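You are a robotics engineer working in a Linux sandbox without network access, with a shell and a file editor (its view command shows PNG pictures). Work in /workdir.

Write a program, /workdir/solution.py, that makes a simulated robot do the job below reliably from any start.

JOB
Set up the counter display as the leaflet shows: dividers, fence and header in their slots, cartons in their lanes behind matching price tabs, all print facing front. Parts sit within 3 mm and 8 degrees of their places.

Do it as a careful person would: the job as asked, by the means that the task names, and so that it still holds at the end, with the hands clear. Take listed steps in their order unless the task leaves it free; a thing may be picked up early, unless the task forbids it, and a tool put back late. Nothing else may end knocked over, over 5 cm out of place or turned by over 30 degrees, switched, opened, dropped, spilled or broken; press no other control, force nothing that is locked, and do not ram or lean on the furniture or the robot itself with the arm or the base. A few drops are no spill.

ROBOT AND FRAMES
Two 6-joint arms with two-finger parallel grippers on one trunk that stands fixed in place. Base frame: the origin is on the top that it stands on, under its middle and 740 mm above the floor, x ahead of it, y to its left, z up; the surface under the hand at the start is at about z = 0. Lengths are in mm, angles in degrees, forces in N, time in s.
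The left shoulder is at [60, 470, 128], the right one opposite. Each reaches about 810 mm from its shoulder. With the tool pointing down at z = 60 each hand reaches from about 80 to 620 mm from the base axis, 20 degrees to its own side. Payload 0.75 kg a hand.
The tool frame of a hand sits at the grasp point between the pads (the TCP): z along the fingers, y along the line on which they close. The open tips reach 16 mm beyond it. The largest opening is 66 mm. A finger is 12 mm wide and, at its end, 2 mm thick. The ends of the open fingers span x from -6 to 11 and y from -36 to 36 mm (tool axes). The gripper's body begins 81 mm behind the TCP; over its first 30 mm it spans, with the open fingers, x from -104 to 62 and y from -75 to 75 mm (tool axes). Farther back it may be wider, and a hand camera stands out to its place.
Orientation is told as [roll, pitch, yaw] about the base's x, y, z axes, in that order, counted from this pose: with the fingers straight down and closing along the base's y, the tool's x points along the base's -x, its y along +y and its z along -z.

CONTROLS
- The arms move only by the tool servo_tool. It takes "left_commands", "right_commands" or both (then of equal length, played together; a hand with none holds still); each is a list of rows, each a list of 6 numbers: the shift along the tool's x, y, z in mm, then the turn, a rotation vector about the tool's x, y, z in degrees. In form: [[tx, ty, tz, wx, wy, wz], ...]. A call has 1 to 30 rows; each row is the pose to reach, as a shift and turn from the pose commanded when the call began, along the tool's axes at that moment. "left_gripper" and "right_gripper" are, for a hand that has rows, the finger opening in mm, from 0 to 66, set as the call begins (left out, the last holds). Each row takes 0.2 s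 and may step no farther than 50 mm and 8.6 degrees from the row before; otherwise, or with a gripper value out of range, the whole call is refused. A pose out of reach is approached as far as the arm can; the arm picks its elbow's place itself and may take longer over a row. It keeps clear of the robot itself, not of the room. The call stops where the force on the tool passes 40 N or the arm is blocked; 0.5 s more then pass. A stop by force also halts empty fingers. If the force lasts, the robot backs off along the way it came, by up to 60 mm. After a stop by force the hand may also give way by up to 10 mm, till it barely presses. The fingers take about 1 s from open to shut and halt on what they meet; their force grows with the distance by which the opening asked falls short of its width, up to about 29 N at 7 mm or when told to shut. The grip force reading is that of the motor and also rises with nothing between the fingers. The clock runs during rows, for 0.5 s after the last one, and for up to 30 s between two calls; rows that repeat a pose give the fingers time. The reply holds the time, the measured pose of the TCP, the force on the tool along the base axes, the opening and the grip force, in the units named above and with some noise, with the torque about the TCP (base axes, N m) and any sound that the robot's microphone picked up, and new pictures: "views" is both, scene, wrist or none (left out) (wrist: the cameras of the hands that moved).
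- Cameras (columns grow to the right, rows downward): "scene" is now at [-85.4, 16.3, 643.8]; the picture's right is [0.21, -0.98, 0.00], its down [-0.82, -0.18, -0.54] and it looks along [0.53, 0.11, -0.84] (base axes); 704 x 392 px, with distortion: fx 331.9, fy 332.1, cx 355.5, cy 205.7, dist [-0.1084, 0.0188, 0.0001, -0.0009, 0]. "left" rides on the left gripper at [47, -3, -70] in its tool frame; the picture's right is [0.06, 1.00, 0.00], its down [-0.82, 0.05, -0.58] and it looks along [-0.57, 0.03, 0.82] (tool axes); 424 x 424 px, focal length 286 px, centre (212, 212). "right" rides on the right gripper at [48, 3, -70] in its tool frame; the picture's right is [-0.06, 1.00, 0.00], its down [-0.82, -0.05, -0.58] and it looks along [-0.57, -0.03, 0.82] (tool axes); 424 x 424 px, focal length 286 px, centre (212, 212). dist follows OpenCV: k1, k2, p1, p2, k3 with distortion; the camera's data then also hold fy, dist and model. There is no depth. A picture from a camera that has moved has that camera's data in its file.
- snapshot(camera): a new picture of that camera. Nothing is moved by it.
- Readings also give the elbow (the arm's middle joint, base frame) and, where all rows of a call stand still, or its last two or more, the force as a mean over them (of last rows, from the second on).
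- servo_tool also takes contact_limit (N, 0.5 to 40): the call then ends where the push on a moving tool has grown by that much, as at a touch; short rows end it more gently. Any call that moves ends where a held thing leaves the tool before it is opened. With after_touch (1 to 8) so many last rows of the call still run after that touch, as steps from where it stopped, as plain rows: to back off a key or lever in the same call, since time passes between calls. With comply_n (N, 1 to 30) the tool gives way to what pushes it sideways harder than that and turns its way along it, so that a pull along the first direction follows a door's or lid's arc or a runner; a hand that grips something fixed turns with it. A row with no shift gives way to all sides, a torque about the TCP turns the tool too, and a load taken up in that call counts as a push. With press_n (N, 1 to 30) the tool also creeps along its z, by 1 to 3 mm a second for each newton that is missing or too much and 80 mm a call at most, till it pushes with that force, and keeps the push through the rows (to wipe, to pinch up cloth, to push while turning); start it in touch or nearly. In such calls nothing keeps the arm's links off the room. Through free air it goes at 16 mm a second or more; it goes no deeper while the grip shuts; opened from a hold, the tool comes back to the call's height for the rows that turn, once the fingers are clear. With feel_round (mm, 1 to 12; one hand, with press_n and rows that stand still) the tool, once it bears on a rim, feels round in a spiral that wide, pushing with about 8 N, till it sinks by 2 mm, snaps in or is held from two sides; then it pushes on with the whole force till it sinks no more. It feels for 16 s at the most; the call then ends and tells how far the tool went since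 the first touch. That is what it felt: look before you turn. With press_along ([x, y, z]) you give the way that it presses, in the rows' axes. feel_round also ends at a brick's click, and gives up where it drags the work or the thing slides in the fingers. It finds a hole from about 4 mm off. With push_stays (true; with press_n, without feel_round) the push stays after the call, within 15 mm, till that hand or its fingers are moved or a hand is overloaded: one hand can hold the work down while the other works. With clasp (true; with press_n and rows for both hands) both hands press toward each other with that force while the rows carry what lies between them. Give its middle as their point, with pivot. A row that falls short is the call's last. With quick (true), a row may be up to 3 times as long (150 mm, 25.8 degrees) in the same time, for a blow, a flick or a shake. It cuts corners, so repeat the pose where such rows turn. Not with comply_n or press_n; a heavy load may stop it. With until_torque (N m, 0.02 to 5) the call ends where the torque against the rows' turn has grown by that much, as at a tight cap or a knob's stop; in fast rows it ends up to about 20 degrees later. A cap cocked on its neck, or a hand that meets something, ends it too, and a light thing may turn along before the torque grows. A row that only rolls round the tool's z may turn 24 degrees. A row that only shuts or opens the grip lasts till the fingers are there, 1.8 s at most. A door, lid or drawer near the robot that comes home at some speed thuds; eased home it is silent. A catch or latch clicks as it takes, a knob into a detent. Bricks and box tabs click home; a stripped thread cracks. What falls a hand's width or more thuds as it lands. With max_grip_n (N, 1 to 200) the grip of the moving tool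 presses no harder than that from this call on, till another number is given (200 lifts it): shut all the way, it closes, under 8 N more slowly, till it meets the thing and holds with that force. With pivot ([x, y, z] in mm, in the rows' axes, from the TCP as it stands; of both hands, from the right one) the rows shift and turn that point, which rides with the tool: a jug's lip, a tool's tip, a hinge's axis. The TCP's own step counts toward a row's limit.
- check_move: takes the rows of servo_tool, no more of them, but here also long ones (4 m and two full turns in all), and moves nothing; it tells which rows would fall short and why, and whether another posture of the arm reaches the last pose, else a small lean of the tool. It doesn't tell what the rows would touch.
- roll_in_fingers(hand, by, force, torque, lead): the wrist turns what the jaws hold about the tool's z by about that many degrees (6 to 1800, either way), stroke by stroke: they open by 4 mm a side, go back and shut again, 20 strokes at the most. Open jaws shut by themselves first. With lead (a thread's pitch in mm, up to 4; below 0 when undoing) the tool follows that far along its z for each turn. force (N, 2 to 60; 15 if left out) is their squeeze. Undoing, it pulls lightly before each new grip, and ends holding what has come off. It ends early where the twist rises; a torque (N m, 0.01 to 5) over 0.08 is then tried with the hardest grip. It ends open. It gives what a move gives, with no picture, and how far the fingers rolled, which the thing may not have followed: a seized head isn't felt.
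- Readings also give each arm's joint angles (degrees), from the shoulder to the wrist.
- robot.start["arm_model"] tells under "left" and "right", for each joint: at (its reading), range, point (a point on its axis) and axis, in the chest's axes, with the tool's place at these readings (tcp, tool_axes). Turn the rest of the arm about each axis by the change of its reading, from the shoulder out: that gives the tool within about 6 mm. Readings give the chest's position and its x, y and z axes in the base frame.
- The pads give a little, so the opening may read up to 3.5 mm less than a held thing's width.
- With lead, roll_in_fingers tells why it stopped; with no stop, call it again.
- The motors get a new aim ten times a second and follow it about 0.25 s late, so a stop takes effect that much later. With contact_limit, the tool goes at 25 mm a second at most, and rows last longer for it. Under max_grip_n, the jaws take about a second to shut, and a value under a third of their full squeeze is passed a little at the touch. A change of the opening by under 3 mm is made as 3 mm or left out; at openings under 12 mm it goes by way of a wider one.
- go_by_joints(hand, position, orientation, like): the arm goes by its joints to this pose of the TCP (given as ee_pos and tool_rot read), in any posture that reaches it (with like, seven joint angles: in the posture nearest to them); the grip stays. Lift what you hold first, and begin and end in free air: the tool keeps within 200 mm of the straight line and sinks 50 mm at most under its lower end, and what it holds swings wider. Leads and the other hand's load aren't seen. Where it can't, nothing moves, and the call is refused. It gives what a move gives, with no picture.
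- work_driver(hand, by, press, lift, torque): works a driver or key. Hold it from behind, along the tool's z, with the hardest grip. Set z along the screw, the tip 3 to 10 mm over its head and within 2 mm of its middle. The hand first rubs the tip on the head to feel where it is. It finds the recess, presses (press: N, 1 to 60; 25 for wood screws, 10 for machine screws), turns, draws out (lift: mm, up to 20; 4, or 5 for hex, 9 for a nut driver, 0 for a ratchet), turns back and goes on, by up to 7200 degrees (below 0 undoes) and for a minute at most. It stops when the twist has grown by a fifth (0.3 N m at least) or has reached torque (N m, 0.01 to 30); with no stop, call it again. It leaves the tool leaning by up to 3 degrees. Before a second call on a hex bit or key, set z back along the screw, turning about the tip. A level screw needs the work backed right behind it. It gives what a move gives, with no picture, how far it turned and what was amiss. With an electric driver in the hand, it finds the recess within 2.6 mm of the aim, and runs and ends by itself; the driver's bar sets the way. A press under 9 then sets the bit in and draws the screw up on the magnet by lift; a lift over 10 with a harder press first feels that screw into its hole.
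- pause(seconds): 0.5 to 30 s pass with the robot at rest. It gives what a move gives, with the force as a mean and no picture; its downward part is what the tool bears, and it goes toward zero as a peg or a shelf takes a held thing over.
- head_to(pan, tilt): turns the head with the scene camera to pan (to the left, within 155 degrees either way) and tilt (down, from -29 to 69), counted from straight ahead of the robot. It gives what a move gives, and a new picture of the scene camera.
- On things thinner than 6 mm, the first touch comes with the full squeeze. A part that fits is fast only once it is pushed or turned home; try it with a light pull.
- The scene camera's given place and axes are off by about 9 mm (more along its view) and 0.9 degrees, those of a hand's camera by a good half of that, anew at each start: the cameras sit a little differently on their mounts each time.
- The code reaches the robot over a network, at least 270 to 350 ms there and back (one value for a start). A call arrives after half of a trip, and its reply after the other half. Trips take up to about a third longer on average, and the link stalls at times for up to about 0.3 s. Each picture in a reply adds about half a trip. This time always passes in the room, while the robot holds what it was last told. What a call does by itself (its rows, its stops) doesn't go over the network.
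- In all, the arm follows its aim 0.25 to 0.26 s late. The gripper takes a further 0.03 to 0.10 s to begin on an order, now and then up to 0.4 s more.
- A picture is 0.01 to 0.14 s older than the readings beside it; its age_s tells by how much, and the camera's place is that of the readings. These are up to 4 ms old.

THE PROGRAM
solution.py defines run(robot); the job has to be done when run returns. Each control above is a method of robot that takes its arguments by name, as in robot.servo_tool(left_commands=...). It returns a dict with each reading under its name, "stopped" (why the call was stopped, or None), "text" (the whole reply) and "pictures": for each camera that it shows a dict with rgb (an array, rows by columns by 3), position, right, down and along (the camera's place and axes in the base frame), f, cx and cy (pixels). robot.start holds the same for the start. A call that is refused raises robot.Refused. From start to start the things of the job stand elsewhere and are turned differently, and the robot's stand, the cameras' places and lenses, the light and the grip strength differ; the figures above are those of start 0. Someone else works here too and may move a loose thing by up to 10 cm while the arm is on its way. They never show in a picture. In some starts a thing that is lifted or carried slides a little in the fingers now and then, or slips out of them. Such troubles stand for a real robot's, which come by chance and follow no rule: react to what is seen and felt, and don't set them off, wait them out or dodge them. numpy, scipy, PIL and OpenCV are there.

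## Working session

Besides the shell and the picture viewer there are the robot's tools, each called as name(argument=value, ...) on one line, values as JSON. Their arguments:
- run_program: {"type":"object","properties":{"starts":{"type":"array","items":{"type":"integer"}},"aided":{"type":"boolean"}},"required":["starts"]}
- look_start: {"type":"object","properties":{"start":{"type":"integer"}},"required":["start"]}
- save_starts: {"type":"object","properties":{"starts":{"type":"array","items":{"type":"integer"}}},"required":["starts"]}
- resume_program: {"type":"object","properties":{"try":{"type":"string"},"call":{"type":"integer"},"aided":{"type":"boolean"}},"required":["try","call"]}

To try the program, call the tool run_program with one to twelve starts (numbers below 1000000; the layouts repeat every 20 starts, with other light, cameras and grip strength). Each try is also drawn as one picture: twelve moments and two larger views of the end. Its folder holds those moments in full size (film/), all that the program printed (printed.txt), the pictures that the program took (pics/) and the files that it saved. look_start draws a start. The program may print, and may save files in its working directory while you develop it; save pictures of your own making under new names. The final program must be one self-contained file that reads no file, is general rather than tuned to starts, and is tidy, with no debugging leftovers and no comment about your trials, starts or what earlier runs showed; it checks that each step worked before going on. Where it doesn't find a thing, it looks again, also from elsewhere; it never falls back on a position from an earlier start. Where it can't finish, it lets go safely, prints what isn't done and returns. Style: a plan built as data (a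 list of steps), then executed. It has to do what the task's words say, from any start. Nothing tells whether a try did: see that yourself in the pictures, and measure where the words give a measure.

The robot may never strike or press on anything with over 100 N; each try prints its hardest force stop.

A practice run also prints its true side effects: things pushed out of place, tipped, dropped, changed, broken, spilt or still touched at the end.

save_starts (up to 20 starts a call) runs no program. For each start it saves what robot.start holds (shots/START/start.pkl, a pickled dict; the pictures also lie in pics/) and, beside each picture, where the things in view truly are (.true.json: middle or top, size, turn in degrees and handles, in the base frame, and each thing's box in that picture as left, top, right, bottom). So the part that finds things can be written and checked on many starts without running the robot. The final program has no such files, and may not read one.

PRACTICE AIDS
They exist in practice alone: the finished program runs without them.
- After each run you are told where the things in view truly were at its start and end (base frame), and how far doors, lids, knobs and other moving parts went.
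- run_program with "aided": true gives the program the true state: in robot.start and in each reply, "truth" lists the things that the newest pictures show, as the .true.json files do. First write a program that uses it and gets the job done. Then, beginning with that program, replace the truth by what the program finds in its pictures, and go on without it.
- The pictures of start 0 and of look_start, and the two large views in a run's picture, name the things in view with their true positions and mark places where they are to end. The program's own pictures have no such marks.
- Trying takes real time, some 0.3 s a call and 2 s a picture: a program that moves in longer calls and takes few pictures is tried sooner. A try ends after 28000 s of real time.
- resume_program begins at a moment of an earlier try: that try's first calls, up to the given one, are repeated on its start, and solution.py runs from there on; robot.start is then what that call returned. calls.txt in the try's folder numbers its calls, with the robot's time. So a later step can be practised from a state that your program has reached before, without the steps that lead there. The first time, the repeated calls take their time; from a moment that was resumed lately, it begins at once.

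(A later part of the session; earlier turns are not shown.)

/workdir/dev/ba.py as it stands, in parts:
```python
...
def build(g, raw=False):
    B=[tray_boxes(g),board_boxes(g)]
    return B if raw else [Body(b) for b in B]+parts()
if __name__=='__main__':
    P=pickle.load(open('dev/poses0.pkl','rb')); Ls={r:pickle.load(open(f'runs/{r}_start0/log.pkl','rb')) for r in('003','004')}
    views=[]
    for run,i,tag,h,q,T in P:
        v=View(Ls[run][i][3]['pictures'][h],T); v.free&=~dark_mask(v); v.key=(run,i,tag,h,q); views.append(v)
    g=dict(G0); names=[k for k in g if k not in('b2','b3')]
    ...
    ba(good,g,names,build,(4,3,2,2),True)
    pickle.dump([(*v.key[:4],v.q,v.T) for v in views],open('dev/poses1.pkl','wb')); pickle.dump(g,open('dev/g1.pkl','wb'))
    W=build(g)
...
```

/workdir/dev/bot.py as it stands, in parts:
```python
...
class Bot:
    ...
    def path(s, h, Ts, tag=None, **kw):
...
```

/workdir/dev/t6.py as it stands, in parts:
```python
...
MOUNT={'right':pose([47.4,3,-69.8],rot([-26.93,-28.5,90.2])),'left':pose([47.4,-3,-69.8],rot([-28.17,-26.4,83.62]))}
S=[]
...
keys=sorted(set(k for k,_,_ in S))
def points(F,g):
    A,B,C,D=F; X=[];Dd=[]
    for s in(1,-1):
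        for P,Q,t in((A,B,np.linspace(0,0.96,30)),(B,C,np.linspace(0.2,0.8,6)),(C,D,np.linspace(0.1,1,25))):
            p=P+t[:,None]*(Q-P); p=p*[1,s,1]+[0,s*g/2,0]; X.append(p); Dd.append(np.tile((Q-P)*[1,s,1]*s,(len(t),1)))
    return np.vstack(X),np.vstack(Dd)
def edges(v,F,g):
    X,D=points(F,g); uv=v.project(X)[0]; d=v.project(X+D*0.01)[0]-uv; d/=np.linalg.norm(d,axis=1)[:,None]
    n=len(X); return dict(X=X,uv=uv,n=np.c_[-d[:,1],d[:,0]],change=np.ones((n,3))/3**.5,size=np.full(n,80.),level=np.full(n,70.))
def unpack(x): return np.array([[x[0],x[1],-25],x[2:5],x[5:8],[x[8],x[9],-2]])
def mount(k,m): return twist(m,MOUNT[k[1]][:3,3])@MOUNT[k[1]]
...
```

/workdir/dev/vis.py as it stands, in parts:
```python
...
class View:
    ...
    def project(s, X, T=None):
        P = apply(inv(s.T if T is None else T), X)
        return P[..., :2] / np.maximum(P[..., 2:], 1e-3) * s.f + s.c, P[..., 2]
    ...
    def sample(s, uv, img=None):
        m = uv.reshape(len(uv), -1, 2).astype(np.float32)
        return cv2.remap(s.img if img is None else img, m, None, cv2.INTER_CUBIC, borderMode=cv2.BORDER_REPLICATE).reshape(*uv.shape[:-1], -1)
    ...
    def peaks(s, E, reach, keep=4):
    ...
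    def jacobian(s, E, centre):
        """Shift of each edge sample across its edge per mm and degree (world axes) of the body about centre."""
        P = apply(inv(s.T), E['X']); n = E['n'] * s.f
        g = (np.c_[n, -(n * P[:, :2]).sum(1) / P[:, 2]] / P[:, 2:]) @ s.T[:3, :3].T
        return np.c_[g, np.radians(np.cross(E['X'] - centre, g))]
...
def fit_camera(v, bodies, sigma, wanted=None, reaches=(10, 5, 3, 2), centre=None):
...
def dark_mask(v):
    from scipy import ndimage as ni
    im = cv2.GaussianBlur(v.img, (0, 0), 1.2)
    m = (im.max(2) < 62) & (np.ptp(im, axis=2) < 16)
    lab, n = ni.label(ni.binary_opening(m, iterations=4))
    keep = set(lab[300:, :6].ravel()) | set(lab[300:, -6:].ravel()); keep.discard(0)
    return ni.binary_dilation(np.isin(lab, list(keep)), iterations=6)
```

View /workdir/pics/a.png

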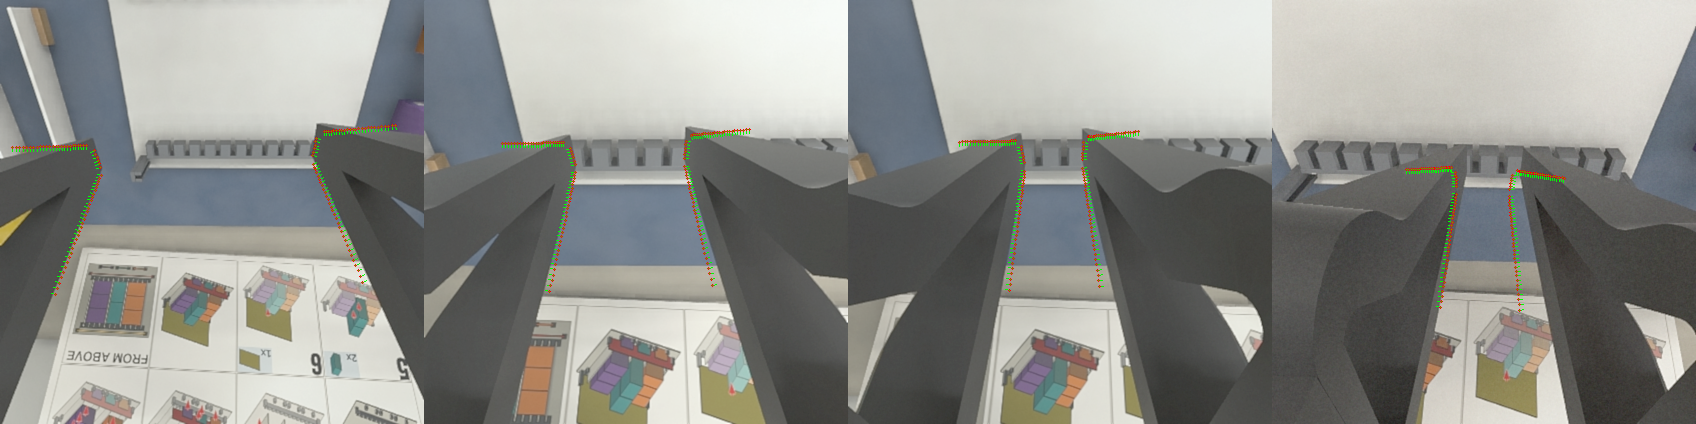

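```bash
cd /workdir; sed -i 's/n=np.c_\[-d\[:,1\],d\[:,0\]\]/n=np.c_[d[:,1],-d[:,0]]/' dev/t6.py; cat > dev/t7.py <<'EOF'
import sys; sys.path.insert(0,'dev')
from t6 import *
V=[View(p,MOUNT[k[1]]) for k,p,g in S]
x=np.array([-10,1.5,-2.4,0,15,6.9,0,16,7,12]); M={k:np.zeros(6) for k in keys}
import itertools
def coarse(v,k,F,g):
    best=(-1e9,None); X,_=points(F,g); E=edges(v,F,g); gray=np.log(cv2.GaussianBlur(v.img.mean(2),(0,0),1.5)+10)
    grid=np.array(list(itertools.product(np.arange(-16,16.1,1),np.arange(-12,12.1,1),np.arange(-12,12.1,2))))
    uv=v.project(X[None,::2]-grid[:,None],MOUNT[k[1]])[0]; n=E['n'][::2]
    sc=np.clip(v.sample(uv+3*n,gray)-v.sample(uv-3*n,gray),-.3,0.4).sum((1,2))-20*np.clip(v.sample(uv-5*n,gray)-np.log(70),0,1).mean((1,2))
    return np.r_[grid[sc.argmax()],0,0,0]
for k in keys:
    j=[i for i,s in enumerate(S) if s[0]==k][0]; M[k]=coarse(V[j],k,unpack(x),S[j][2])
for reach in(12,8,5,3,2):
    obs=[]
    for v,(k,p,g) in zip(V,S):
        v.T=mount(k,M[k]); E=edges(v,unpack(x),g); at,q=v.peaks(E,reach); i=(q*np.exp(-0.5*(at/reach/0.7)**2)).argmax(1); a=at[np.arange(len(i)),i]; qq=q[np.arange(len(i)),i]
        obs.append((E['uv']+a[:,None]*E['n'],E['n'],qq>0.3))
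    def f(z):
        F=unpack(z[:10]); mm=z[10:].reshape(-1,6); r=[]
        for v,(k,p,g),(uv,n,ok) in zip(V,S,obs):
            r.append((((v.project(points(F,g)[0],mount(k,mm[keys.index(k)]))[0]-uv)*n).sum(1)*ok)/0.5)
        return np.concatenate(r+[(mm/[5,5,5,.35,.35,.35]).ravel(),[(z[2]+z[5]-5)*0, (z[7]-16)*10]])
    s=least_squares(f,np.r_[x,np.ravel([M[k] for k in keys])],loss='cauchy',f_scale=max(1,reach/3),max_nfev=8)
    x=s.x[:10]; M=dict(zip(keys,s.x[10:].reshape(-1,6))); r=s.fun[:len(S)*122].reshape(len(S),-1)*0.5
    print(reach,x,np.median(np.abs(r)))
A=np.array([M[k] for k in keys]); print(A.mean(0),A.std(0)); print(A[:2]); print(np.array([(np.abs(rr[o[2]])<0.7).sum() for rr,o in zip(r,obs)]))
print(r[40:].round(1)[[0,3,7],::3])
EOF
python3 dev/t7.py
```

```text
12 [-15.14   3.49  -1.77  -0.13  14.59   7.84   0.34  15.9    8.57   6.96] 0.2861448784769348
8 [-16.24   3.92  -1.81  -0.13  14.79   7.94   0.17  15.55  12.15   0.42] 0.16353769624620268
5 [-16.23   3.93  -1.78  -0.12  14.75   7.99   0.2   15.54  11.41   1.6 ] 0.1279429446240144
3 [-18.73   4.68  -1.67  -0.14  21.71   8.05   0.12  22.32  12.67   2.55] 0.09656016459374195
2 [-18.77   4.7   -1.65  -0.14  21.7    8.03   0.11  22.31  12.6    2.84] 0.09040813684131482
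[-0.18  0.12  4.12  0.13 -0.02  0.13] [3.45 3.06 4.36 0.44 0.24 0.85]
[[ -4.44  -2.44   5.84   0.14  -0.07   0.4 ]
 [-10.57   1.17   9.11  -0.14  -0.05   0.31]]
[118 115 111 122  65 122 110 112 119 116 117 113 113  68  95 122 119 119  85  93  73 117 104 117  93 112  71 115  69 114 113 115 114 120 120 113  50  66 117  95 108 117 104 116 121 120 107 120]
[[ 0.1 -0.1  0.1 -0.  -0.1  0.1 -0.  -0.   0.1  0.   0.1 -0.  -1.  -2.7 -0.  -0.2 -0.1 -0.2 -0.2 -0.4 -0.3  0.2  0.3  0.1  0.1  0.   0.1  0.  -0.  -0.  -0.5 -0.9  0.3 -2.   0.1  0.1  0.1 -0.   0.1
   0.2  0.1]
 [-0.2 -0.4 -0.2 -0.4 -0.2 -0.3 -0.2 -0.2  0.  -0.2 -0.1  0.  -0.8 -0.1  0.  -0.  -0.1 -0.1 -0.2 -0.2 -0.2  0.1  0.2  0.  -0.  -0.   0.1 -0.  -0.   0.  -0.   0.   0.1 -0.1 -0.1  0.   0.1 -0.  -0.1
  -0.1 -0.2]
 [ 0.1  0.1 -0.1  0.  -0.  -0.   0.1  0.1 -0.1 -0.   0.   0.   0.1  0.  -0.   0.   0.1 -0.1 -0.1  0.2  0.  -0.3 -0.2 -0.3 -0.3 -0.3 -0.3 -0.2 -0.2 -0.  -0.3 -0.   0.  -0.  -0.1 -0.1 -0.1 -0.2 -0.1
  -0.4 -0.1]]
```

```bash
cd /workdir; python3 - <<'EOF'
s=open('dev/t6.py').read()
s=s.replace("A,B,C,D=F;","A,B,C,C2,D=F;").replace("(C,D,np.linspace(0.1,1,25))","(C2,D,np.linspace(0.06,1,25))").replace("return np.array([[x[0],x[1],-25],x[2:5],x[5:8],[x[8],x[9],-2]])","return np.array([[x[0],x[1],-25],x[2:5],[x[5],x[6],16],[x[5]+x[7],x[10],16],[x[8],x[9],-2]])")
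open('dev/t6.py','w').write(s)
s=open('dev/t7.py').read()
s=s.replace("x=np.array([-10,1.5,-2.4,0,15,6.9,0,16,7,12])","x=np.array([-16.2,3.9,-1.8,-0.1,15.2,8,0.1,0,10,5,1.5])").replace("z[:10]","z[:11]").replace("z[10:]","z[11:]").replace("s.x[:10]","s.x[:11]").replace("s.x[10:]","s.x[11:]")
s=s.replace("r.append((((v.project(points(F,g)[0],mount(k,mm[keys.index(k)]))[0]-uv)*n).sum(1)*ok)/0.5)","e=(((v.project(points(F,g)[0],mount(k,mm[keys.index(k)]))[0]-uv)*n).sum(1)*ok)/0.5; c=max(1,reach/3); r.append(np.sign(e)*c*np.sqrt(np.log1p((e/c)**2)))")
s=s.replace(",[(z[2]+z[5]-5)*0, (z[7]-16)*10]",",[z[7]/1,(z[10]-1.5)/1]").replace(",loss='cauchy',f_scale=max(1,reach/3)","").replace("for reach in(12,8,5,3,2)","for reach in(10,8,5,3,2,2)")
s+="\npickle.dump((x,M),open('dev/fing.pkl','wb')); print(A)"
open('dev/t7.py','w').write(s)
EOF
python3 dev/t7.py
```

```text
10 [-16.49   4.06  -1.62  -0.09  16.16   2.26  -0.1    5.74  12.16   1.52   1.36] 0.19240548804854962
8 [-16.65   4.11  -1.63  -0.08  16.56   9.18  -0.17  -0.82  11.92   1.9    0.61] 0.1503915488684536
5 [-16.4    4.04  -1.57  -0.12  15.82   9.4    0.01  -1.12  11.59   2.16   0.21] 0.11028149098949727
3 [-16.34   4.02  -1.55  -0.12  15.61   7.94   0.07   0.25  11.5    2.22   0.18] 0.09418070209477789
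2 [-16.36   4.03  -1.57  -0.12  15.62   8.14   0.06   0.05  11.49   2.23   0.19] 0.08870461978363323
2 [-16.36   4.03  -1.56  -0.12  15.64   8.1    0.06   0.08  11.49   2.23   0.2 ] 0.08901392972282667
[ 0.   -0.28 -1.37  0.04 -0.   -0.09] [3.54 2.99 3.97 0.29 0.2  0.43]
[[ -4.39  -2.45  -0.35   0.14  -0.01   0.39]
 [-10.46   1.18   2.95  -0.14  -0.05   0.31]]
[118 116 112 121 109 121 108 116 117 115 120 109 111 115 120 121 119 119  98 100  85 120  74 114 111 109 118 114 110 112 113 114 114 122 119 111 101  95 116  96 111 120 119 117 120 121 122 120]
[[ 0.1  0.   0.1 -0.   0.  -0.  -0.1  0.   0.2  0.   0.1 -0.  -0.4 -0.8 -0.   0.  -0.1 -0.1 -0.2 -0.3 -0.3  0.1  0.1  0.1  0.1  0.1  0.1  0.   0.  -0.1 -0.4 -0.6  0.2 -0.7 -0.2  0.2  0.2  0.1  0.1
  -0.1  0. ]
 [-0.1 -0.2 -0.3 -0.2 -0.3 -0.3 -0.3 -0.2 -0.1 -0.2 -0.1  0.  -0.3 -0.8  0.   0.  -0.1 -0.1 -0.1 -0.2 -0.3 -0.2  0.1 -0.   0.1  0.1 -0.  -0.1 -0.  -0.   0.1  0.   0.1  0.2 -0.   0.   0.1 -0.  -0.1
  -0.1 -0.2]
 [ 0.1 -0.1  0.1 -0.1 -0.  -0.   0.1 -0.   0.1  0.2  0.   0.   0.1  0.1 -0.  -0.   0.  -0.   0.  -0.1 -0.2 -0.1 -0.2 -0.3 -0.2 -0.2 -0.2 -0.2 -0.3  0.  -0.3  0.   0.  -0.9 -0.  -0.1 -0.1 -0.1 -0.1
  -0.2 -0.2]]
[[ -4.39  -2.45  -0.35   0.14  -0.01   0.39]
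 [-10.46   1.18   2.95  -0.14  -0.05   0.31]
 [ -5.4    3.09   4.2   -0.12   0.16  -0.49]
 [  2.59  -0.26  -2.69   0.46  -0.19   0.45]
 [  3.44  -0.58   1.74  -0.27  -0.17  -0.61]
 [ -1.96  -0.52   2.     0.46  -0.04   0.19]
 [ -0.83  -5.61  -7.98   0.01  -0.09  -0.51]
 [ -1.62  -1.16  -0.06   0.43   0.08  -0.03]
 [ -2.49  -2.25   0.85  -0.05  -0.14   0.12]
 [ -0.94  -0.06  -1.77   0.52   0.21   0.41]
 [  0.96  -1.46   1.23  -0.37   0.43  -0.77]
 [  4.93  -0.62  -3.34   0.2   -0.36  -0.19]
 [ -4.35   2.4    7.58  -0.58  -0.28  -0.52]
 [  5.86   1.83  -1.01   0.17  -0.09   0.63]
 [  2.25  -2.3   -3.48  -0.51  -0.3    0.18]
 [  0.95   3.06   3.27  -0.06   0.19  -0.01]
 [  0.85  -1.6   -4.23   0.06   0.47  -0.28]
 [ -0.64   4.98  -3.9    0.3    0.29   0.47]
 [  0.1    1.94  -2.25   0.04   0.05  -0.57]
 [  0.53   4.94   5.93  -0.37  -0.25   0.24]
 [  1.8    0.28  -7.77  -0.14   0.18  -0.52]
 [  2.81  -0.44  -7.54   0.06  -0.12   0.31]
 [ -2.28  -4.09   1.52   0.57   0.    -0.83]
 [ -0.41   2.82  -6.49   0.18   0.16   0.45]
 [  2.72  -9.51  -5.3    0.04   0.22  -0.54]
 [  5.8   -2.57  -8.82  -0.03   0.08   0.54]
 [  3.34   4.22   1.22  -0.4    0.2   -0.68]
 [ -3.47   0.09  -2.99  -0.21   0.29   0.2 ]
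 [  1.21  -4.48   1.08  -0.21  -0.16  -0.45]
 [  0.58  -3.16  -6.35   0.09  -0.22   0.2 ]
 [ -5.65   2.47  -1.02  -0.14  -0.01  -0.41]
 [ -2.87   0.44  -0.37   0.38  -0.19  -0.13]
 [ -1.94  -1.19   0.79  -0.09  -0.29  -0.44]
 [  1.12   1.23  -1.31   0.23   0.1    0.36]
 [ -0.15  -0.06   0.14   0.15  -0.21  -0.51]
 [  2.32  -0.93   1.28   0.18  -0.11   0.51]
 [  2.58  -4.09  -0.84  -0.32  -0.03  -0.29]
 [  0.03   3.16  -2.32   0.61  -0.1   -0.2 ]
 [ -4.8   -2.84   1.48  -0.09  -0.05  -0.55]
 [  7.86   2.81  -9.84   0.27   0.17   0.02]]
```

```bash
cd /workdir; cat > dev/t8.py <<'EOF'
import sys; sys.path.insert(0,'dev')
from ba import *
P=pickle.load(open('dev/poses1.pkl','rb')); Ls={r:pickle.load(open(f'runs/{r}_start0/log.pkl','rb')) for r in('003','004')}
g=pickle.load(open('dev/g1.pkl','rb')); W=build(g)
for hand in('left','right'):
  for want in (None,W[:1]):
    A=np.zeros((5,5)); b=np.zeros(5)
    for run,i,tag,h,q,T in P:
        if h!=hand or q<0.6 or tag=='step': continue
        v=View(Ls[run][i][3]['pictures'][h],T); v.free&=~dark_mask(v)
        fit_camera(v,W,[10]*3+[5]*3,want,reaches=(3,2))
        E=v.edges(W,want); at,qq=v.peaks(E,2); J=v.jacobian(E,v.T[:3,3]+90*v.T[:3,2]); p=(E['uv']-v.c)/v.f; rad=(p*E['n']).sum(1)
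        K=np.c_[rad,rad*(p**2).sum(1)*285.6,E['n'],np.sign(E['change'].sum(1))*(np.abs(E['change'].sum(1))>1)]
        a=at[:,0]; w=qq[:,0]*np.exp(-0.5*(a/0.8)**2); Hi=np.linalg.inv((J*w[:,None]).T@J+np.eye(6)*1e-3); B=(J*w[:,None]).T@K
        A+=(K*w[:,None]).T@K-B.T@Hi@B; b+=K.T@(w*a)-B.T@Hi@J.T@(w*a)
    np.set_printoptions(precision=4)
    print(hand,'df,k1,cx,cy,bright-side bias',np.linalg.solve(A,b),np.sqrt(np.diag(np.linalg.inv(A)))*0.3)
EOF
python3 dev/t8.py
```

```text
left df,k1,cx,cy,bright-side bias [ 0.4448  0.001  -0.4722  1.1901  0.0017] [0.1084 0.0002 0.0438 0.0791 0.0032]
left df,k1,cx,cy,bright-side bias [-1.082   0.0005  0.2155  0.0998  0.0093] [0.1766 0.0003 0.0588 0.1452 0.004 ]
right df,k1,cx,cy,bright-side bias [-0.2951 -0.0013  0.0863  0.8528 -0.0146] [0.0775 0.0001 0.0343 0.0514 0.0023]
right df,k1,cx,cy,bright-side bias [-0.0943 -0.0013  0.2546  0.7593  0.0224] [0.1415 0.0002 0.045  0.0896 0.003 ]
```

```bash
cd /workdir; ls -la . dev runs; wc -l dev/*.py; cat dev/kin.py dev/bot.py
```

```text
.:
total 32
drwxr-xr-x  7 agent agent 4096 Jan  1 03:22 .
drwxr-xr-x 22 root  root  4096 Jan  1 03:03 ..
drwxr-xr-x  3 agent agent 4096 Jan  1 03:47 dev
drwxr-xr-x  2 agent agent 4096 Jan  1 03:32 pics
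drwxr-xr-x  6 agent agent 4096 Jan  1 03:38 runs
drwxr-xr-x 22 agent agent 4096 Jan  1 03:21 shots
-rw-r--r--  1 agent agent 1064 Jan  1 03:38 solution.py
drwxr-xr-x  3 agent agent 4096 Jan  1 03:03 start0

dev:
total 124
drwxr-xr-x 3 agent agent  4096 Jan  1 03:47 .
drwxr-xr-x 7 agent agent  4096 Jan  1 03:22 ..
drwxr-xr-x 2 agent agent  4096 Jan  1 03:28 __pycache__
-rw-r--r-- 1 agent agent  3246 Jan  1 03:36 ba.py
-rw-r--r-- 1 agent agent  1369 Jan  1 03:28 bot.py
-rw-r--r-- 1 agent agent  3613 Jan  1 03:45 fing.pkl
-rw-r--r-- 1 agent agent   957 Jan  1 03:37 g1.pkl
-rw-r--r-- 1 agent agent  2194 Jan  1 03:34 geo.py
-rw-r--r-- 1 agent agent  2489 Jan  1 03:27 kin.py
-rw-r--r-- 1 agent agent 19819 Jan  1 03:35 poses0.pkl
-rw-r--r-- 1 agent agent 19819 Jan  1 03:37 poses1.pkl
-rw-r--r-- 1 agent agent   651 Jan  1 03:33 t1.py
-rw-r--r-- 1 agent agent  2213 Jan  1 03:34 t2.py
-rw-r--r-- 1 agent agent   844 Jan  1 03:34 t3.py
-rw-r--r-- 1 agent agent  1943 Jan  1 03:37 t4.py
-rw-r--r-- 1 agent agent   949 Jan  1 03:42 t5.py
-rw-r--r-- 1 agent agent  2304 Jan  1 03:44 t6.py
-rw-r--r-- 1 agent agent  1934 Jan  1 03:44 t7.py
-rw-r--r-- 1 agent agent  1112 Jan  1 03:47 t8.py
-rw-r--r-- 1 agent agent   581 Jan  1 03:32 util.py
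-rw-r--r-- 1 agent agent 10131 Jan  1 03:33 vis.py

runs:
total 24
drwxr-xr-x 6 agent agent 4096 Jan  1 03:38 .
drwxr-xr-x 7 agent agent 4096 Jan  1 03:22 ..
drwxr-xr-x 3 agent agent 4096 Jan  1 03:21 002_start1
drwxr-xr-x 4 agent agent 4096 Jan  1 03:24 003_start0
drwxr-xr-x 4 agent agent 4096 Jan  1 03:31 004_start0
drwxr-xr-x 4 agent agent 4096 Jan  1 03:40 005_start21
   55 dev/ba.py
   29 dev/bot.py
   29 dev/geo.py
   48 dev/kin.py
   15 dev/t1.py
   26 dev/t2.py
   19 dev/t3.py
   36 dev/t4.py
   15 dev/t5.py
   41 dev/t6.py
   29 dev/t7.py
   17 dev/t8.py
    8 dev/util.py
  162 dev/vis.py
  529 total
import numpy as np
from scipy.spatial.transform import Rotation as Rot
DOWN = np.diag([-1.0, 1.0, -1.0])
def rot(v):
    return Rot.from_rotvec(v, degrees=True).as_matrix()
def rotvec(R):
    return Rot.from_matrix(R[:3, :3]).as_rotvec(degrees=True)
def pose(p=(0, 0, 0), R=None):
    T = np.eye(4); T[:3, 3] = p
    if R is not None: T[:3, :3] = R
    return T
def inv(T):
    return pose(-T[:3, :3].T @ T[:3, 3], T[:3, :3].T)
def rpy(r, p, y):
    return Rot.from_euler('xyz', [r, p, y], degrees=True).as_matrix() @ DOWN
def to_rpy(T):
    return Rot.from_matrix(T[:3, :3] @ DOWN).as_euler('xyz', degrees=True)
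def Rx(a):
    c, s = np.cos(np.radians(a)), np.sin(np.radians(a)); return np.array([[1, 0, 0], [0, c, -s], [0, s, c]])
def Ry(a):
    c, s = np.cos(np.radians(a)), np.sin(np.radians(a)); return np.array([[c, 0, s], [0, 1, 0], [-s, 0, c]])
def Rz(a):
    c, s = np.cos(np.radians(a)), np.sin(np.radians(a)); return np.array([[c, -s, 0], [s, c, 0], [0, 0, 1]])
SH = {'left': np.array([60., 470, 128]), 'right': np.array([60., -470, 128])}
UP, FORE, HAND = np.array([60., 0, 300]), 300., 200.
def frames(h, q):
    """q: waist (ccw), shoulder, elbow, forearm roll, wrist pitch, wrist roll -- own sign convention."""
    R1 = Rz(q[0]); R2 = R1 @ Ry(q[1]); R3 = R2 @ Ry(q[2]); R4 = R3 @ Rz(q[3]); R5 = R4 @ Ry(q[4]); R6 = R5 @ Rz(q[5])
    E = SH[h] + R2 @ UP; W = E + R3[:, 2] * FORE
    axes = np.array([R1[:, 2], R2[:, 1], R3[:, 1], R4[:, 2], R5[:, 1], R6[:, 2]])
    pts = np.array([SH[h], SH[h], E, W, W, W])
    return pose(W + R6[:, 2] * HAND, R6), axes, pts
def fk(h, q): return frames(h, q)[0]
def ik(h, T):
    w = T[:3, 3] - HAND * T[:3, 2] - SH[h]
    q0 = np.degrees(np.arctan2(w[1], w[0])); r = np.hypot(w[0], w[1]); d = np.hypot(r, w[2]); a = np.linalg.norm(UP)
    if d >= a + FORE: return None
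    bend = np.degrees(np.arccos((d * d - a * a - FORE ** 2) / (2 * a * FORE)))
    lean = np.degrees(np.arctan2(r, w[2]) - np.arccos((d * d + a * a - FORE ** 2) / (2 * a * d)))
    k = np.degrees(np.arctan2(UP[0], UP[2]))
    q1, q2 = lean - k, bend + k
    M = (Rz(q0) @ Ry(q1 + q2)).T @ T[:3, :3]
    return np.array([q0, q1, q2, *np.degrees([np.arctan2(M[1, 2], M[0, 2]), np.arccos(np.clip(M[2, 2], -1, 1)), np.arctan2(M[2, 1], -M[2, 0])])])
def reading(r, h): return pose(r[h + '_ee_pos'], rpy(*r[h + '_tool_rot']))
def cam_pose(p):
    R = np.array([p['right'], p['down'], p['along']], float).T
    u, _, v = np.linalg.svd(R)
    return pose(p['position'], u @ v)
import numpy as np, pickle
from kin import *
np.set_printoptions(precision=2, suppress=True, linewidth=200)
class Bot:
    def __init__(s, robot):
        s.r = robot; s.last = robot.start; s.log = [('start', None, None, robot.start)]
        s.cmd = {h: reading(s.last, h) for h in ('left', 'right')}
    def path(s, h, Ts, tag=None, **kw):
        rows = []
        for T in Ts:
            D = inv(s.cmd[h]) @ T
            rows.append([float(v) for v in np.r_[D[:3, 3], rotvec(D)]])
        s.last = s.r.servo_tool(**{h + '_commands': rows}, **kw)
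        s.cmd[h] = Ts[-1]
        odd = [k for k in s.last if 'reach' in k]
        if odd or s.last['stopped']: print(tag, s.last['text'])
        s.log.append((tag, h, s.cmd[h], s.last))
        return s.last
    def go(s, h, T, hold=2, tag=None, **kw):
        if ik(h, T) is None:
            print('unreachable', tag, T[:3, 3]); return
        A = s.cmd[h]; d = T[:3, 3] - A[:3, 3]; w = rotvec(inv(A) @ T)
        n = int(max(1, np.ceil(np.linalg.norm(d) / 35), np.ceil(np.linalg.norm(w) / 7)))
        Ts = [pose(A[:3, 3] + d * (i + 1) / n, A[:3, :3] @ rot(w * (i + 1) / n)) for i in range(n)]
        Ts += [Ts[-1]] * hold
        while len(Ts) > 30:
            s.path(h, Ts[:20], tag='via'); Ts = Ts[20:]
        return s.path(h, Ts, tag=tag, **kw)
    def save(s): pickle.dump(s.log, open('log.pkl', 'wb'))
```

```bash
cd /workdir; cat dev/vis.py dev/geo.py dev/util.py; cat solution.py
```

```text
import cv2, numpy as np
from kin import *
PAINT = {'table': (150, 146, 130), 'mat': (62, 80, 106), 'wood': (160, 122, 75), 'plate': (212, 212, 205), 'grey': (86, 90, 92),
         'white': (222, 222, 216), 'red': (200, 45, 42), 'yellow': (215, 180, 25), 'orange': (220, 110, 35), 'purple': (105, 62, 145), 'teal': (35, 130, 125)}
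NAMES = list(PAINT); COLOURS = np.array([PAINT[n] for n in NAMES], float)
def apply(T, X): return X @ T[:3, :3].T + T[:3, 3]
class Body:
    def __init__(s, boxes, T=None, name=None):
        s.name = name
        s.T = np.eye(4) if T is None else T
        b = np.array([x[:6] for x in boxes], float).reshape(-1, 3, 2)
        s.lo, s.hi = b.min(2), b.max(2)
        s.paint = np.array([NAMES.index(x[6]) for x in boxes])
        rows = []
        for i, (lo, hi) in enumerate(zip(s.lo, s.hi)):
            for a in range(3):
                u, v = (a + 1) % 3, (a + 2) % 3
                n = max(1, int(hi[a] - lo[a]))
                t = (np.arange(n) + 0.5) / n * (hi[a] - lo[a])
                for su in (-1, 1):
                    for sv in (-1, 1):
                        r = np.zeros((n, 13))
                        r[:, a] = lo[a] + t; r[:, u] = hi[u] if su > 0 else lo[u]; r[:, v] = hi[v] if sv > 0 else lo[v]
                        r[:, 3 + a] = (hi[a] - lo[a]) / n; r[:, 6 + u] = su; r[:, 9 + v] = sv
                        r[:, 12] = i
                        rows.append(np.c_[r, np.minimum(t, t[::-1])])
        s.edge = np.vstack(rows)
    def cast(s, origin, rays):
        Ti = inv(s.T); o = apply(Ti, origin); d = rays @ Ti[:3, :3].T
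        k = (1 / np.where(np.abs(d) < 1e-9, 1e-9, d)).astype(np.float32)
        lo, hi = (s.lo - o).astype(np.float32), (s.hi - o).astype(np.float32)
        near = []; far = np.inf
        for a in range(3):
            t0, t1 = k[:, a, None] * lo[:, a], k[:, a, None] * hi[:, a]
            near.append(np.minimum(t0, t1)); far = np.minimum(far, np.maximum(t0, t1))
        t = np.maximum(np.maximum(near[0], near[1]), near[2])
        t[(t > far) | (t < 0)] = np.inf
        box = t.argmin(1); i = np.arange(len(d))
        axis = np.argmax([n[i, box] for n in near], 0)
        return t[i, box], box, -np.sign(d[i, axis])[:, None] * s.T[:3, :3].T[axis]
class View:
    def __init__(s, pic, T=None):
        s.rgb = pic['rgb']; s.T = cam_pose(pic) if T is None else T
        s.f = np.array([pic['f'], pic.get('fy', pic['f'])]); s.c = np.array([pic['cx'], pic['cy']]) - 0.5
        if 'dist' in pic:
            K = np.array([[s.f[0], 0, s.c[0]], [0, s.f[1], s.c[1]], [0, 0, 1]])
            s.rgb = cv2.undistort(s.rgb, K, np.array(pic['dist'], float))
        s.img = cv2.GaussianBlur(s.rgb.astype(np.float32), (0, 0), 0.6)
        s.free = np.zeros(s.rgb.shape[:2], bool); s.free[3:-3, 3:-3] = True
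    def project(s, X, T=None):
        P = apply(inv(s.T if T is None else T), X)
        return P[..., :2] / np.maximum(P[..., 2:], 1e-3) * s.f + s.c, P[..., 2]
    def rays(s, uv):
        return np.c_[(uv - s.c) / s.f, np.ones(len(uv))] @ s.T[:3, :3].T
    def clear(s, uv):
        h, w = s.free.shape
        return s.free[np.clip(uv[..., 1], 0, h - 1).round().astype(int), np.clip(uv[..., 0], 0, w - 1).round().astype(int)]
    def sample(s, uv, img=None):
        m = uv.reshape(len(uv), -1, 2).astype(np.float32)
        return cv2.remap(s.img if img is None else img, m, None, cv2.INTER_CUBIC, borderMode=cv2.BORDER_REPLICATE).reshape(*uv.shape[:-1], -1)
    def cast(s, bodies, uv):
        rays = s.rays(uv); n = len(uv)
        depth = np.full(n, np.inf); who = np.full(n, -1); box = np.zeros(n, int); paint = np.zeros(n, int); normal = np.zeros((n, 3)); normal[:, 2] = 1
        for k, b in enumerate(bodies):
            t, i, nn = b.cast(s.T[:3, 3], rays)
            m = t < depth
            depth[m] = t[m]; who[m] = k; box[m] = i[m]; paint[m] = b.paint[i[m]]; normal[m] = nn[m]
        colour = COLOURS[paint] * (0.66 + 0.34 * np.clip(normal[:, 2:], 0, 1))
        return depth, who, box, colour
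    def edges(s, bodies, wanted=None, step=5.0):
        out = []
        for k, b in enumerate(bodies):
            if wanted is not None and b not in wanted: continue
            e = b.edge; to_cam = apply(inv(b.T), s.T[:3, 3]) - e[:, :3]
            e = e[((e[:, 6:9] * to_cam).sum(1) > 0) | ((e[:, 9:12] * to_cam).sum(1) > 0)]
            X = apply(b.T, e[:, :3]); uv, z = s.project(X)
            m = (z > 15) & s.clear(uv); e, X, uv, z = e[m], X[m], uv[m], z[m]
            d = s.project(X + e[:, 3:6] @ b.T[:3, :3].T)[0] - uv; l = np.linalg.norm(d, axis=1) + 1e-9
            m = (e[:, 13] * l > 1.8)
            m &= np.diff(np.floor(np.cumsum(l * m) / step), prepend=0) > 0
            out.append(np.c_[X, uv, d[:, 1] / l, -d[:, 0] / l, z, np.full(len(e), k), e[:, 12], e[:, 6:9] + e[:, 9:12]][m])
        o = np.vstack(out); n = len(o)
        uv, nn = o[:, 3:5], o[:, 5:7]
        depth, who, box, colour = s.cast(bodies, np.vstack([uv, uv - 1.3 * nn, uv + 1.3 * nn]))
        own = (who.reshape(3, n) == o[:, 8]) & (box.reshape(3, n) == o[:, 9])
        colour = colour.reshape(3, n, 3); change = colour[2] - colour[1]; size = np.linalg.norm(change, axis=1)
        m = (depth[:n] > o[:, 7] - 0.4) & (own[1] | own[2]) & (size > 25)
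        return dict(X=o[m, :3], uv=uv[m], n=nn[m], body=o[m, 8].astype(int), box=o[m, 9].astype(int), side=o[m, 10:13],
                    change=change[m] / size[m, None], size=size[m], level=(colour[1] + colour[2])[m].mean(1) / 2)
    def peaks(s, E, reach, keep=4):
        k = np.arange(-reach - 1.5, reach + 1.6, 0.5)
        t = E['n'][:, ::-1] * [1, -1]
        P = E['uv'][:, None] + k[:, None] * E['n'][:, None]
        prof = sum(s.sample(P + a * t[:, None]) for a in (-1.2, 0, 1.2)) / 3
        g = prof[:, 2:] - prof[:, :-2]; level = (prof[:, 2:] + prof[:, :-2]).mean(2) / 2
        r = (g * E['change'][:, None]).sum(2); cos = r / (np.linalg.norm(g, axis=2) + 1e-6)
        a, b, c = r[:, :-2], r[:, 1:-1], r[:, 2:]
        top = (b > a) & (b >= c) & (b > 2.5) & s.clear(P[:, 2:-2])
        at = k[2:-2] + 0.25 * (a - c) / np.minimum(a - 2 * b + c, -1e-6)
        strength = b / (level[:, 1:-1] + 15) / (E['size'] / (E['level'] + 15))[:, None] / 0.33
        q = np.where(top, np.clip(strength, 0, 1) * np.clip(cos[:, 1:-1], 0, 1) ** 4, 0)
        i = np.argsort(-q, axis=1)[:, :keep]
        return np.take_along_axis(np.where(top, at, 0), i, 1), np.take_along_axis(q, i, 1)
    def jacobian(s, E, centre):
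        """Shift of each edge sample across its edge per mm and degree (world axes) of the body about centre."""
        P = apply(inv(s.T), E['X']); n = E['n'] * s.f
        g = (np.c_[n, -(n * P[:, :2]).sum(1) / P[:, 2]] / P[:, 2:]) @ s.T[:3, :3].T
        return np.c_[g, np.radians(np.cross(E['X'] - centre, g))]
def twist(d, centre):
    R = rot(d[3:]); return pose(centre + d[:3] - R @ centre, R)
def untwist(D, centre):
    return np.r_[apply(D, centre) - centre, rotvec(D)]
def settle(J, at, q, info, d0, widths):
    d = np.zeros(6)
    for w in widths:
        e = at - (J @ d)[:, None]
        p = q * np.exp(-0.5 * (e / w) ** 2)
        total = p.sum(1); weight = total / (total + 0.15) * q.max(1) / max(w, 1.0) ** 2
        aim = (p * at).sum(1) / (total + 1e-9)
        H = (J * weight[:, None]).T @ J
        d = np.linalg.solve(H + info, J.T @ (weight * aim) - info @ d0)
    return d, H, total
def fit_camera(v, bodies, sigma, wanted=None, reaches=(10, 5, 3, 2), centre=None):
    T0 = v.T.copy(); centre = T0[:3, 3] + 90 * T0[:3, 2] if centre is None else centre
    info = np.diag(1 / np.array(sigma, float) ** 2)
    for reach in reaches:
        E = v.edges(bodies, wanted)
        at, q = v.peaks(E, reach)
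        d, H, total = settle(v.jacobian(E, centre), at, q, info, untwist(T0 @ inv(v.T), centre), np.geomspace(reach * 0.6, max(0.6, reach * 0.2), 6))
        v.T = inv(twist(d, centre)) @ v.T
    return (total > 0.25).mean(), len(total), H
def search(v, bodies, wanted=None, shift=44, turns=(-6, -3, 0, 3, 6), scales=(0.93, 1, 1.07), best=3):
    """Coarse search over shifts, turns and zooms of the picture; gives camera poses."""
    E = v.edges(bodies, wanted, step=7)
    if len(E['uv']) > 300:
        i = np.linspace(0, len(E['uv']) - 1, 300).astype(int); E = {k: a[i] for k, a in E.items()}
    im = cv2.GaussianBlur(v.img, (0, 0), 2.2)
    G = np.dstack([np.gradient(im, axis=1), np.gradient(im, axis=0)]) / (im.mean(2, keepdims=True) + 15) * v.free[..., None]
    pad = shift + 80; G = np.pad(G, ((pad, pad), (pad, pad), (0, 0)))
    w = (np.c_[E['change'] * E['n'][:, :1], E['change'] * E['n'][:, 1:]] / (0.13 * E['size'] / (E['level'] + 15))[:, None]).astype(np.float32)
    mid = E['uv'].mean(0); found = []
    for a in turns:
        for sc in scales:
            T = v.T @ pose(R=Rz(a)); z = v.project(E['X'])[1].mean()
            T = T @ pose([0, 0, z * (1 / sc - 1)])
            uv = v.project(E['X'], T)[0].round().astype(int) + pad
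            S = sum(np.clip(G[y - shift:y + shift + 1:2, x - shift:x + shift + 1:2] @ k, -0.3, 1) for (x, y), k in zip(uv, w))
            y, x = np.unravel_index(S.argmax(), S.shape); du, dv = (2 * np.array([x, y]) - shift) / v.f
            found.append((S.max(), T @ pose(R=rot(np.degrees([dv, -du, 0]) * 0.85))))
    return [T for _, T in sorted(found, key=lambda f: -f[0])[:best]]
def draw(v, bodies, scale=2, wanted=None, step=3):
    E = v.edges(bodies, wanted, step=step)
    im = cv2.resize(np.clip((v.rgb / 255.) ** 0.75 * 255 * np.where(v.free, 1, 0.6)[..., None], 0, 255).astype(np.uint8), None, fx=scale, fy=scale, interpolation=cv2.INTER_CUBIC)
    for u in E['uv']: cv2.circle(im, tuple((((u + 0.5) * scale - 0.5) * 8).round().astype(int)), 5, (0, 255, 0), -1, cv2.LINE_AA, 3)
    return im
def dark_mask(v):
    from scipy import ndimage as ni
    im = cv2.GaussianBlur(v.img, (0, 0), 1.2)
    m = (im.max(2) < 62) & (np.ptp(im, axis=2) < 16)
    lab, n = ni.label(ni.binary_opening(m, iterations=4))
    keep = set(lab[300:, :6].ravel()) | set(lab[300:, -6:].ravel()); keep.discard(0)
    return ni.binary_dilation(np.isin(lab, list(keep)), iterations=6)
from vis import *
G0 = dict(cx=300., cy=0., pz=16., pf=-115., pb=90., pw=107., ti=60.5, to=72.5, bo=75.5, th=12., bh=12., pitch=15., slot=4.4, end=91.,
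          fx=-84., fh=17., hx=82., hh=40., tx=-106., tbh=10., tpitch=52.5,
          us=2.2, uo=5.2, fi=92., fe=98.7, fo=101.7, hi=92., he=98.7, ho=101.7, ci=14., ce=19.7, co=22.7,
          b0=155., b1=470., b2=-370., b3=400.)
def tray_boxes(g):
    class P: pass
    p = P(); p.__dict__.update(g); z = p.pz
    B = [(p.pf, p.pb, -p.pw, p.pw, 12, z, 'plate')]
    sl = (np.arange(12) - 5.5) * p.pitch
    ys = np.r_[-p.end, np.c_[sl - p.slot / 2, sl + p.slot / 2].ravel(), p.end].reshape(-1, 2)
    for s in (-1, 1):
        B += [(s * p.ti, s * p.to, a, b, z, z + p.th, 'grey') for a, b in ys]
        B += [(s * p.to, s * p.bo, -p.end, p.end, z, z + p.bh, 'grey')]
    for x, y, h, i, e, o in [(p.fx, 0, p.fh, p.fi, p.fe, p.fo), (p.hx, 0, p.hh, p.hi, p.he, p.ho)] + [(p.tx, k * p.tpitch, p.tbh, p.ci, p.ce, p.co) for k in (-1, 0, 1)]:
        for s in (-1, 1):
            B += [(x - p.uo, x + p.uo, y + s * e, y + s * o, z, z + h, 'grey')]
            B += [(x + t * p.us, x + t * p.uo, y + s * i, y + s * e, z, z + h, 'grey') for t in (-1, 1)]
    return [(b[0] + p.cx, b[1] + p.cx, b[2] + p.cy, b[3] + p.cy, *b[4:]) for b in B]
def slab(size, paint, at, yaw=0):
    a, b, c = np.array(size) / 2
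    return Body([(-a, a, -b, b, -c, c, paint)], pose(at, Rz(yaw)))
def parts():
    return [slab((143, 3, 36), 'white', (320, y, 30)) for y in (-165, -220, -275, -330)] + [slab((3, 196, 36), 'red', (195, -250, 30))] + \
           [slab((39, 54, 58), c, (x, y, 41), a) for c, x, y, a in [('orange', 262, 350, 3), ('orange', 262, 262, -2), ('orange', 262, 174, 1), ('purple', 340, 350, 1), ('purple', 340, 262, 3), ('purple', 340, 174, -2)]] + \
           [slab((59, 39, 95), 'teal', (422, y, 59.5), a) for y, a in [(350, -2), (262, 1)]] + [slab((3, 196, 140), 'yellow', (441, -280, 82))] + \
           [slab((3, 38, 32), c, (190, y, 28)) for c, y in [('orange', 345), ('teal', 260), ('purple', 175)]]
def board_boxes(g):
    return [(g['b0'], g['b1'], g['b2'], g['b3'], 11, 12, 'mat'), (g['b0'], g['b1'], g['b2'], g['b3'], 0, 11, 'wood')]
import cv2, numpy as np
def sheet(ims, name, cols=3, scale=1.0, labels=None):
    ims = [np.ascontiguousarray(i) for i in ims]
    if scale != 1: ims = [cv2.resize(i, None, fx=scale, fy=scale, interpolation=cv2.INTER_CUBIC if scale > 1 else cv2.INTER_AREA) for i in ims]
    if labels:
        for i, l in zip(ims, labels): cv2.putText(i, str(l), (4, 14), 0, 0.45, (255, 255, 0), 1)
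    while len(ims) % cols: ims.append(np.zeros_like(ims[0]))
    cv2.imwrite('/workdir/pics/' + name + '.png', np.vstack([np.hstack(ims[k:k + cols]) for k in range(0, len(ims), cols)])[:, :, ::-1])
import sys; sys.path.insert(0, '/workdir/dev')
from bot import *
def run(robot):
    b = Bot(robot)
    b.go('left', pose([200, 400, 300], rpy(0, 0, 0)))
    h = 'right'
    T = pose([280, -40, 120], rpy(0, 0, 0)); q = ik(h, T)
    b.go(h, T, tag='base')
    for k in range(6): b.go(h, T, tag='same')
    for k in list(range(1, 21)) + list(range(19, -1, -1)):
        b.go(h, fk(h, q + np.array([0.05, 0.12, 0.12, 0.05, 0.05, 0.05]) * k), tag='step')
    rng = np.random.default_rng(1)
    for n in range(16):
        b.go(h, pose(T[:3, 3] + rng.uniform(-20, 20, 3), T[:3, :3]), hold=0, tag='away')
        amp = np.array([0.35, 1.1, 1.1, 0.4, 0.4, 0.35])
        if n < 8: seq = [1, 1, -0.9, -0.9, 0.75, 0.75, -0.6, -0.6, 0.45, 0.45, -0.3, -0.3, 0.15, 0, 0]
        else: seq = [1.3, -1.2, 1.1, -1, 0.9, -0.8, 0.7, -0.6, 0.5, -0.4, 0.3, -0.2, 0.1, 0, 0]
        b.path(h, [T] + [fk(h, q + amp * s) for s in seq], tag='dither')
    for n in range(10):
        b.go(h, pose(T[:3, 3] + [0, 0, 20], T[:3, :3]), tag='away')
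        b.go(h, T, tag='down')
    b.save()
```

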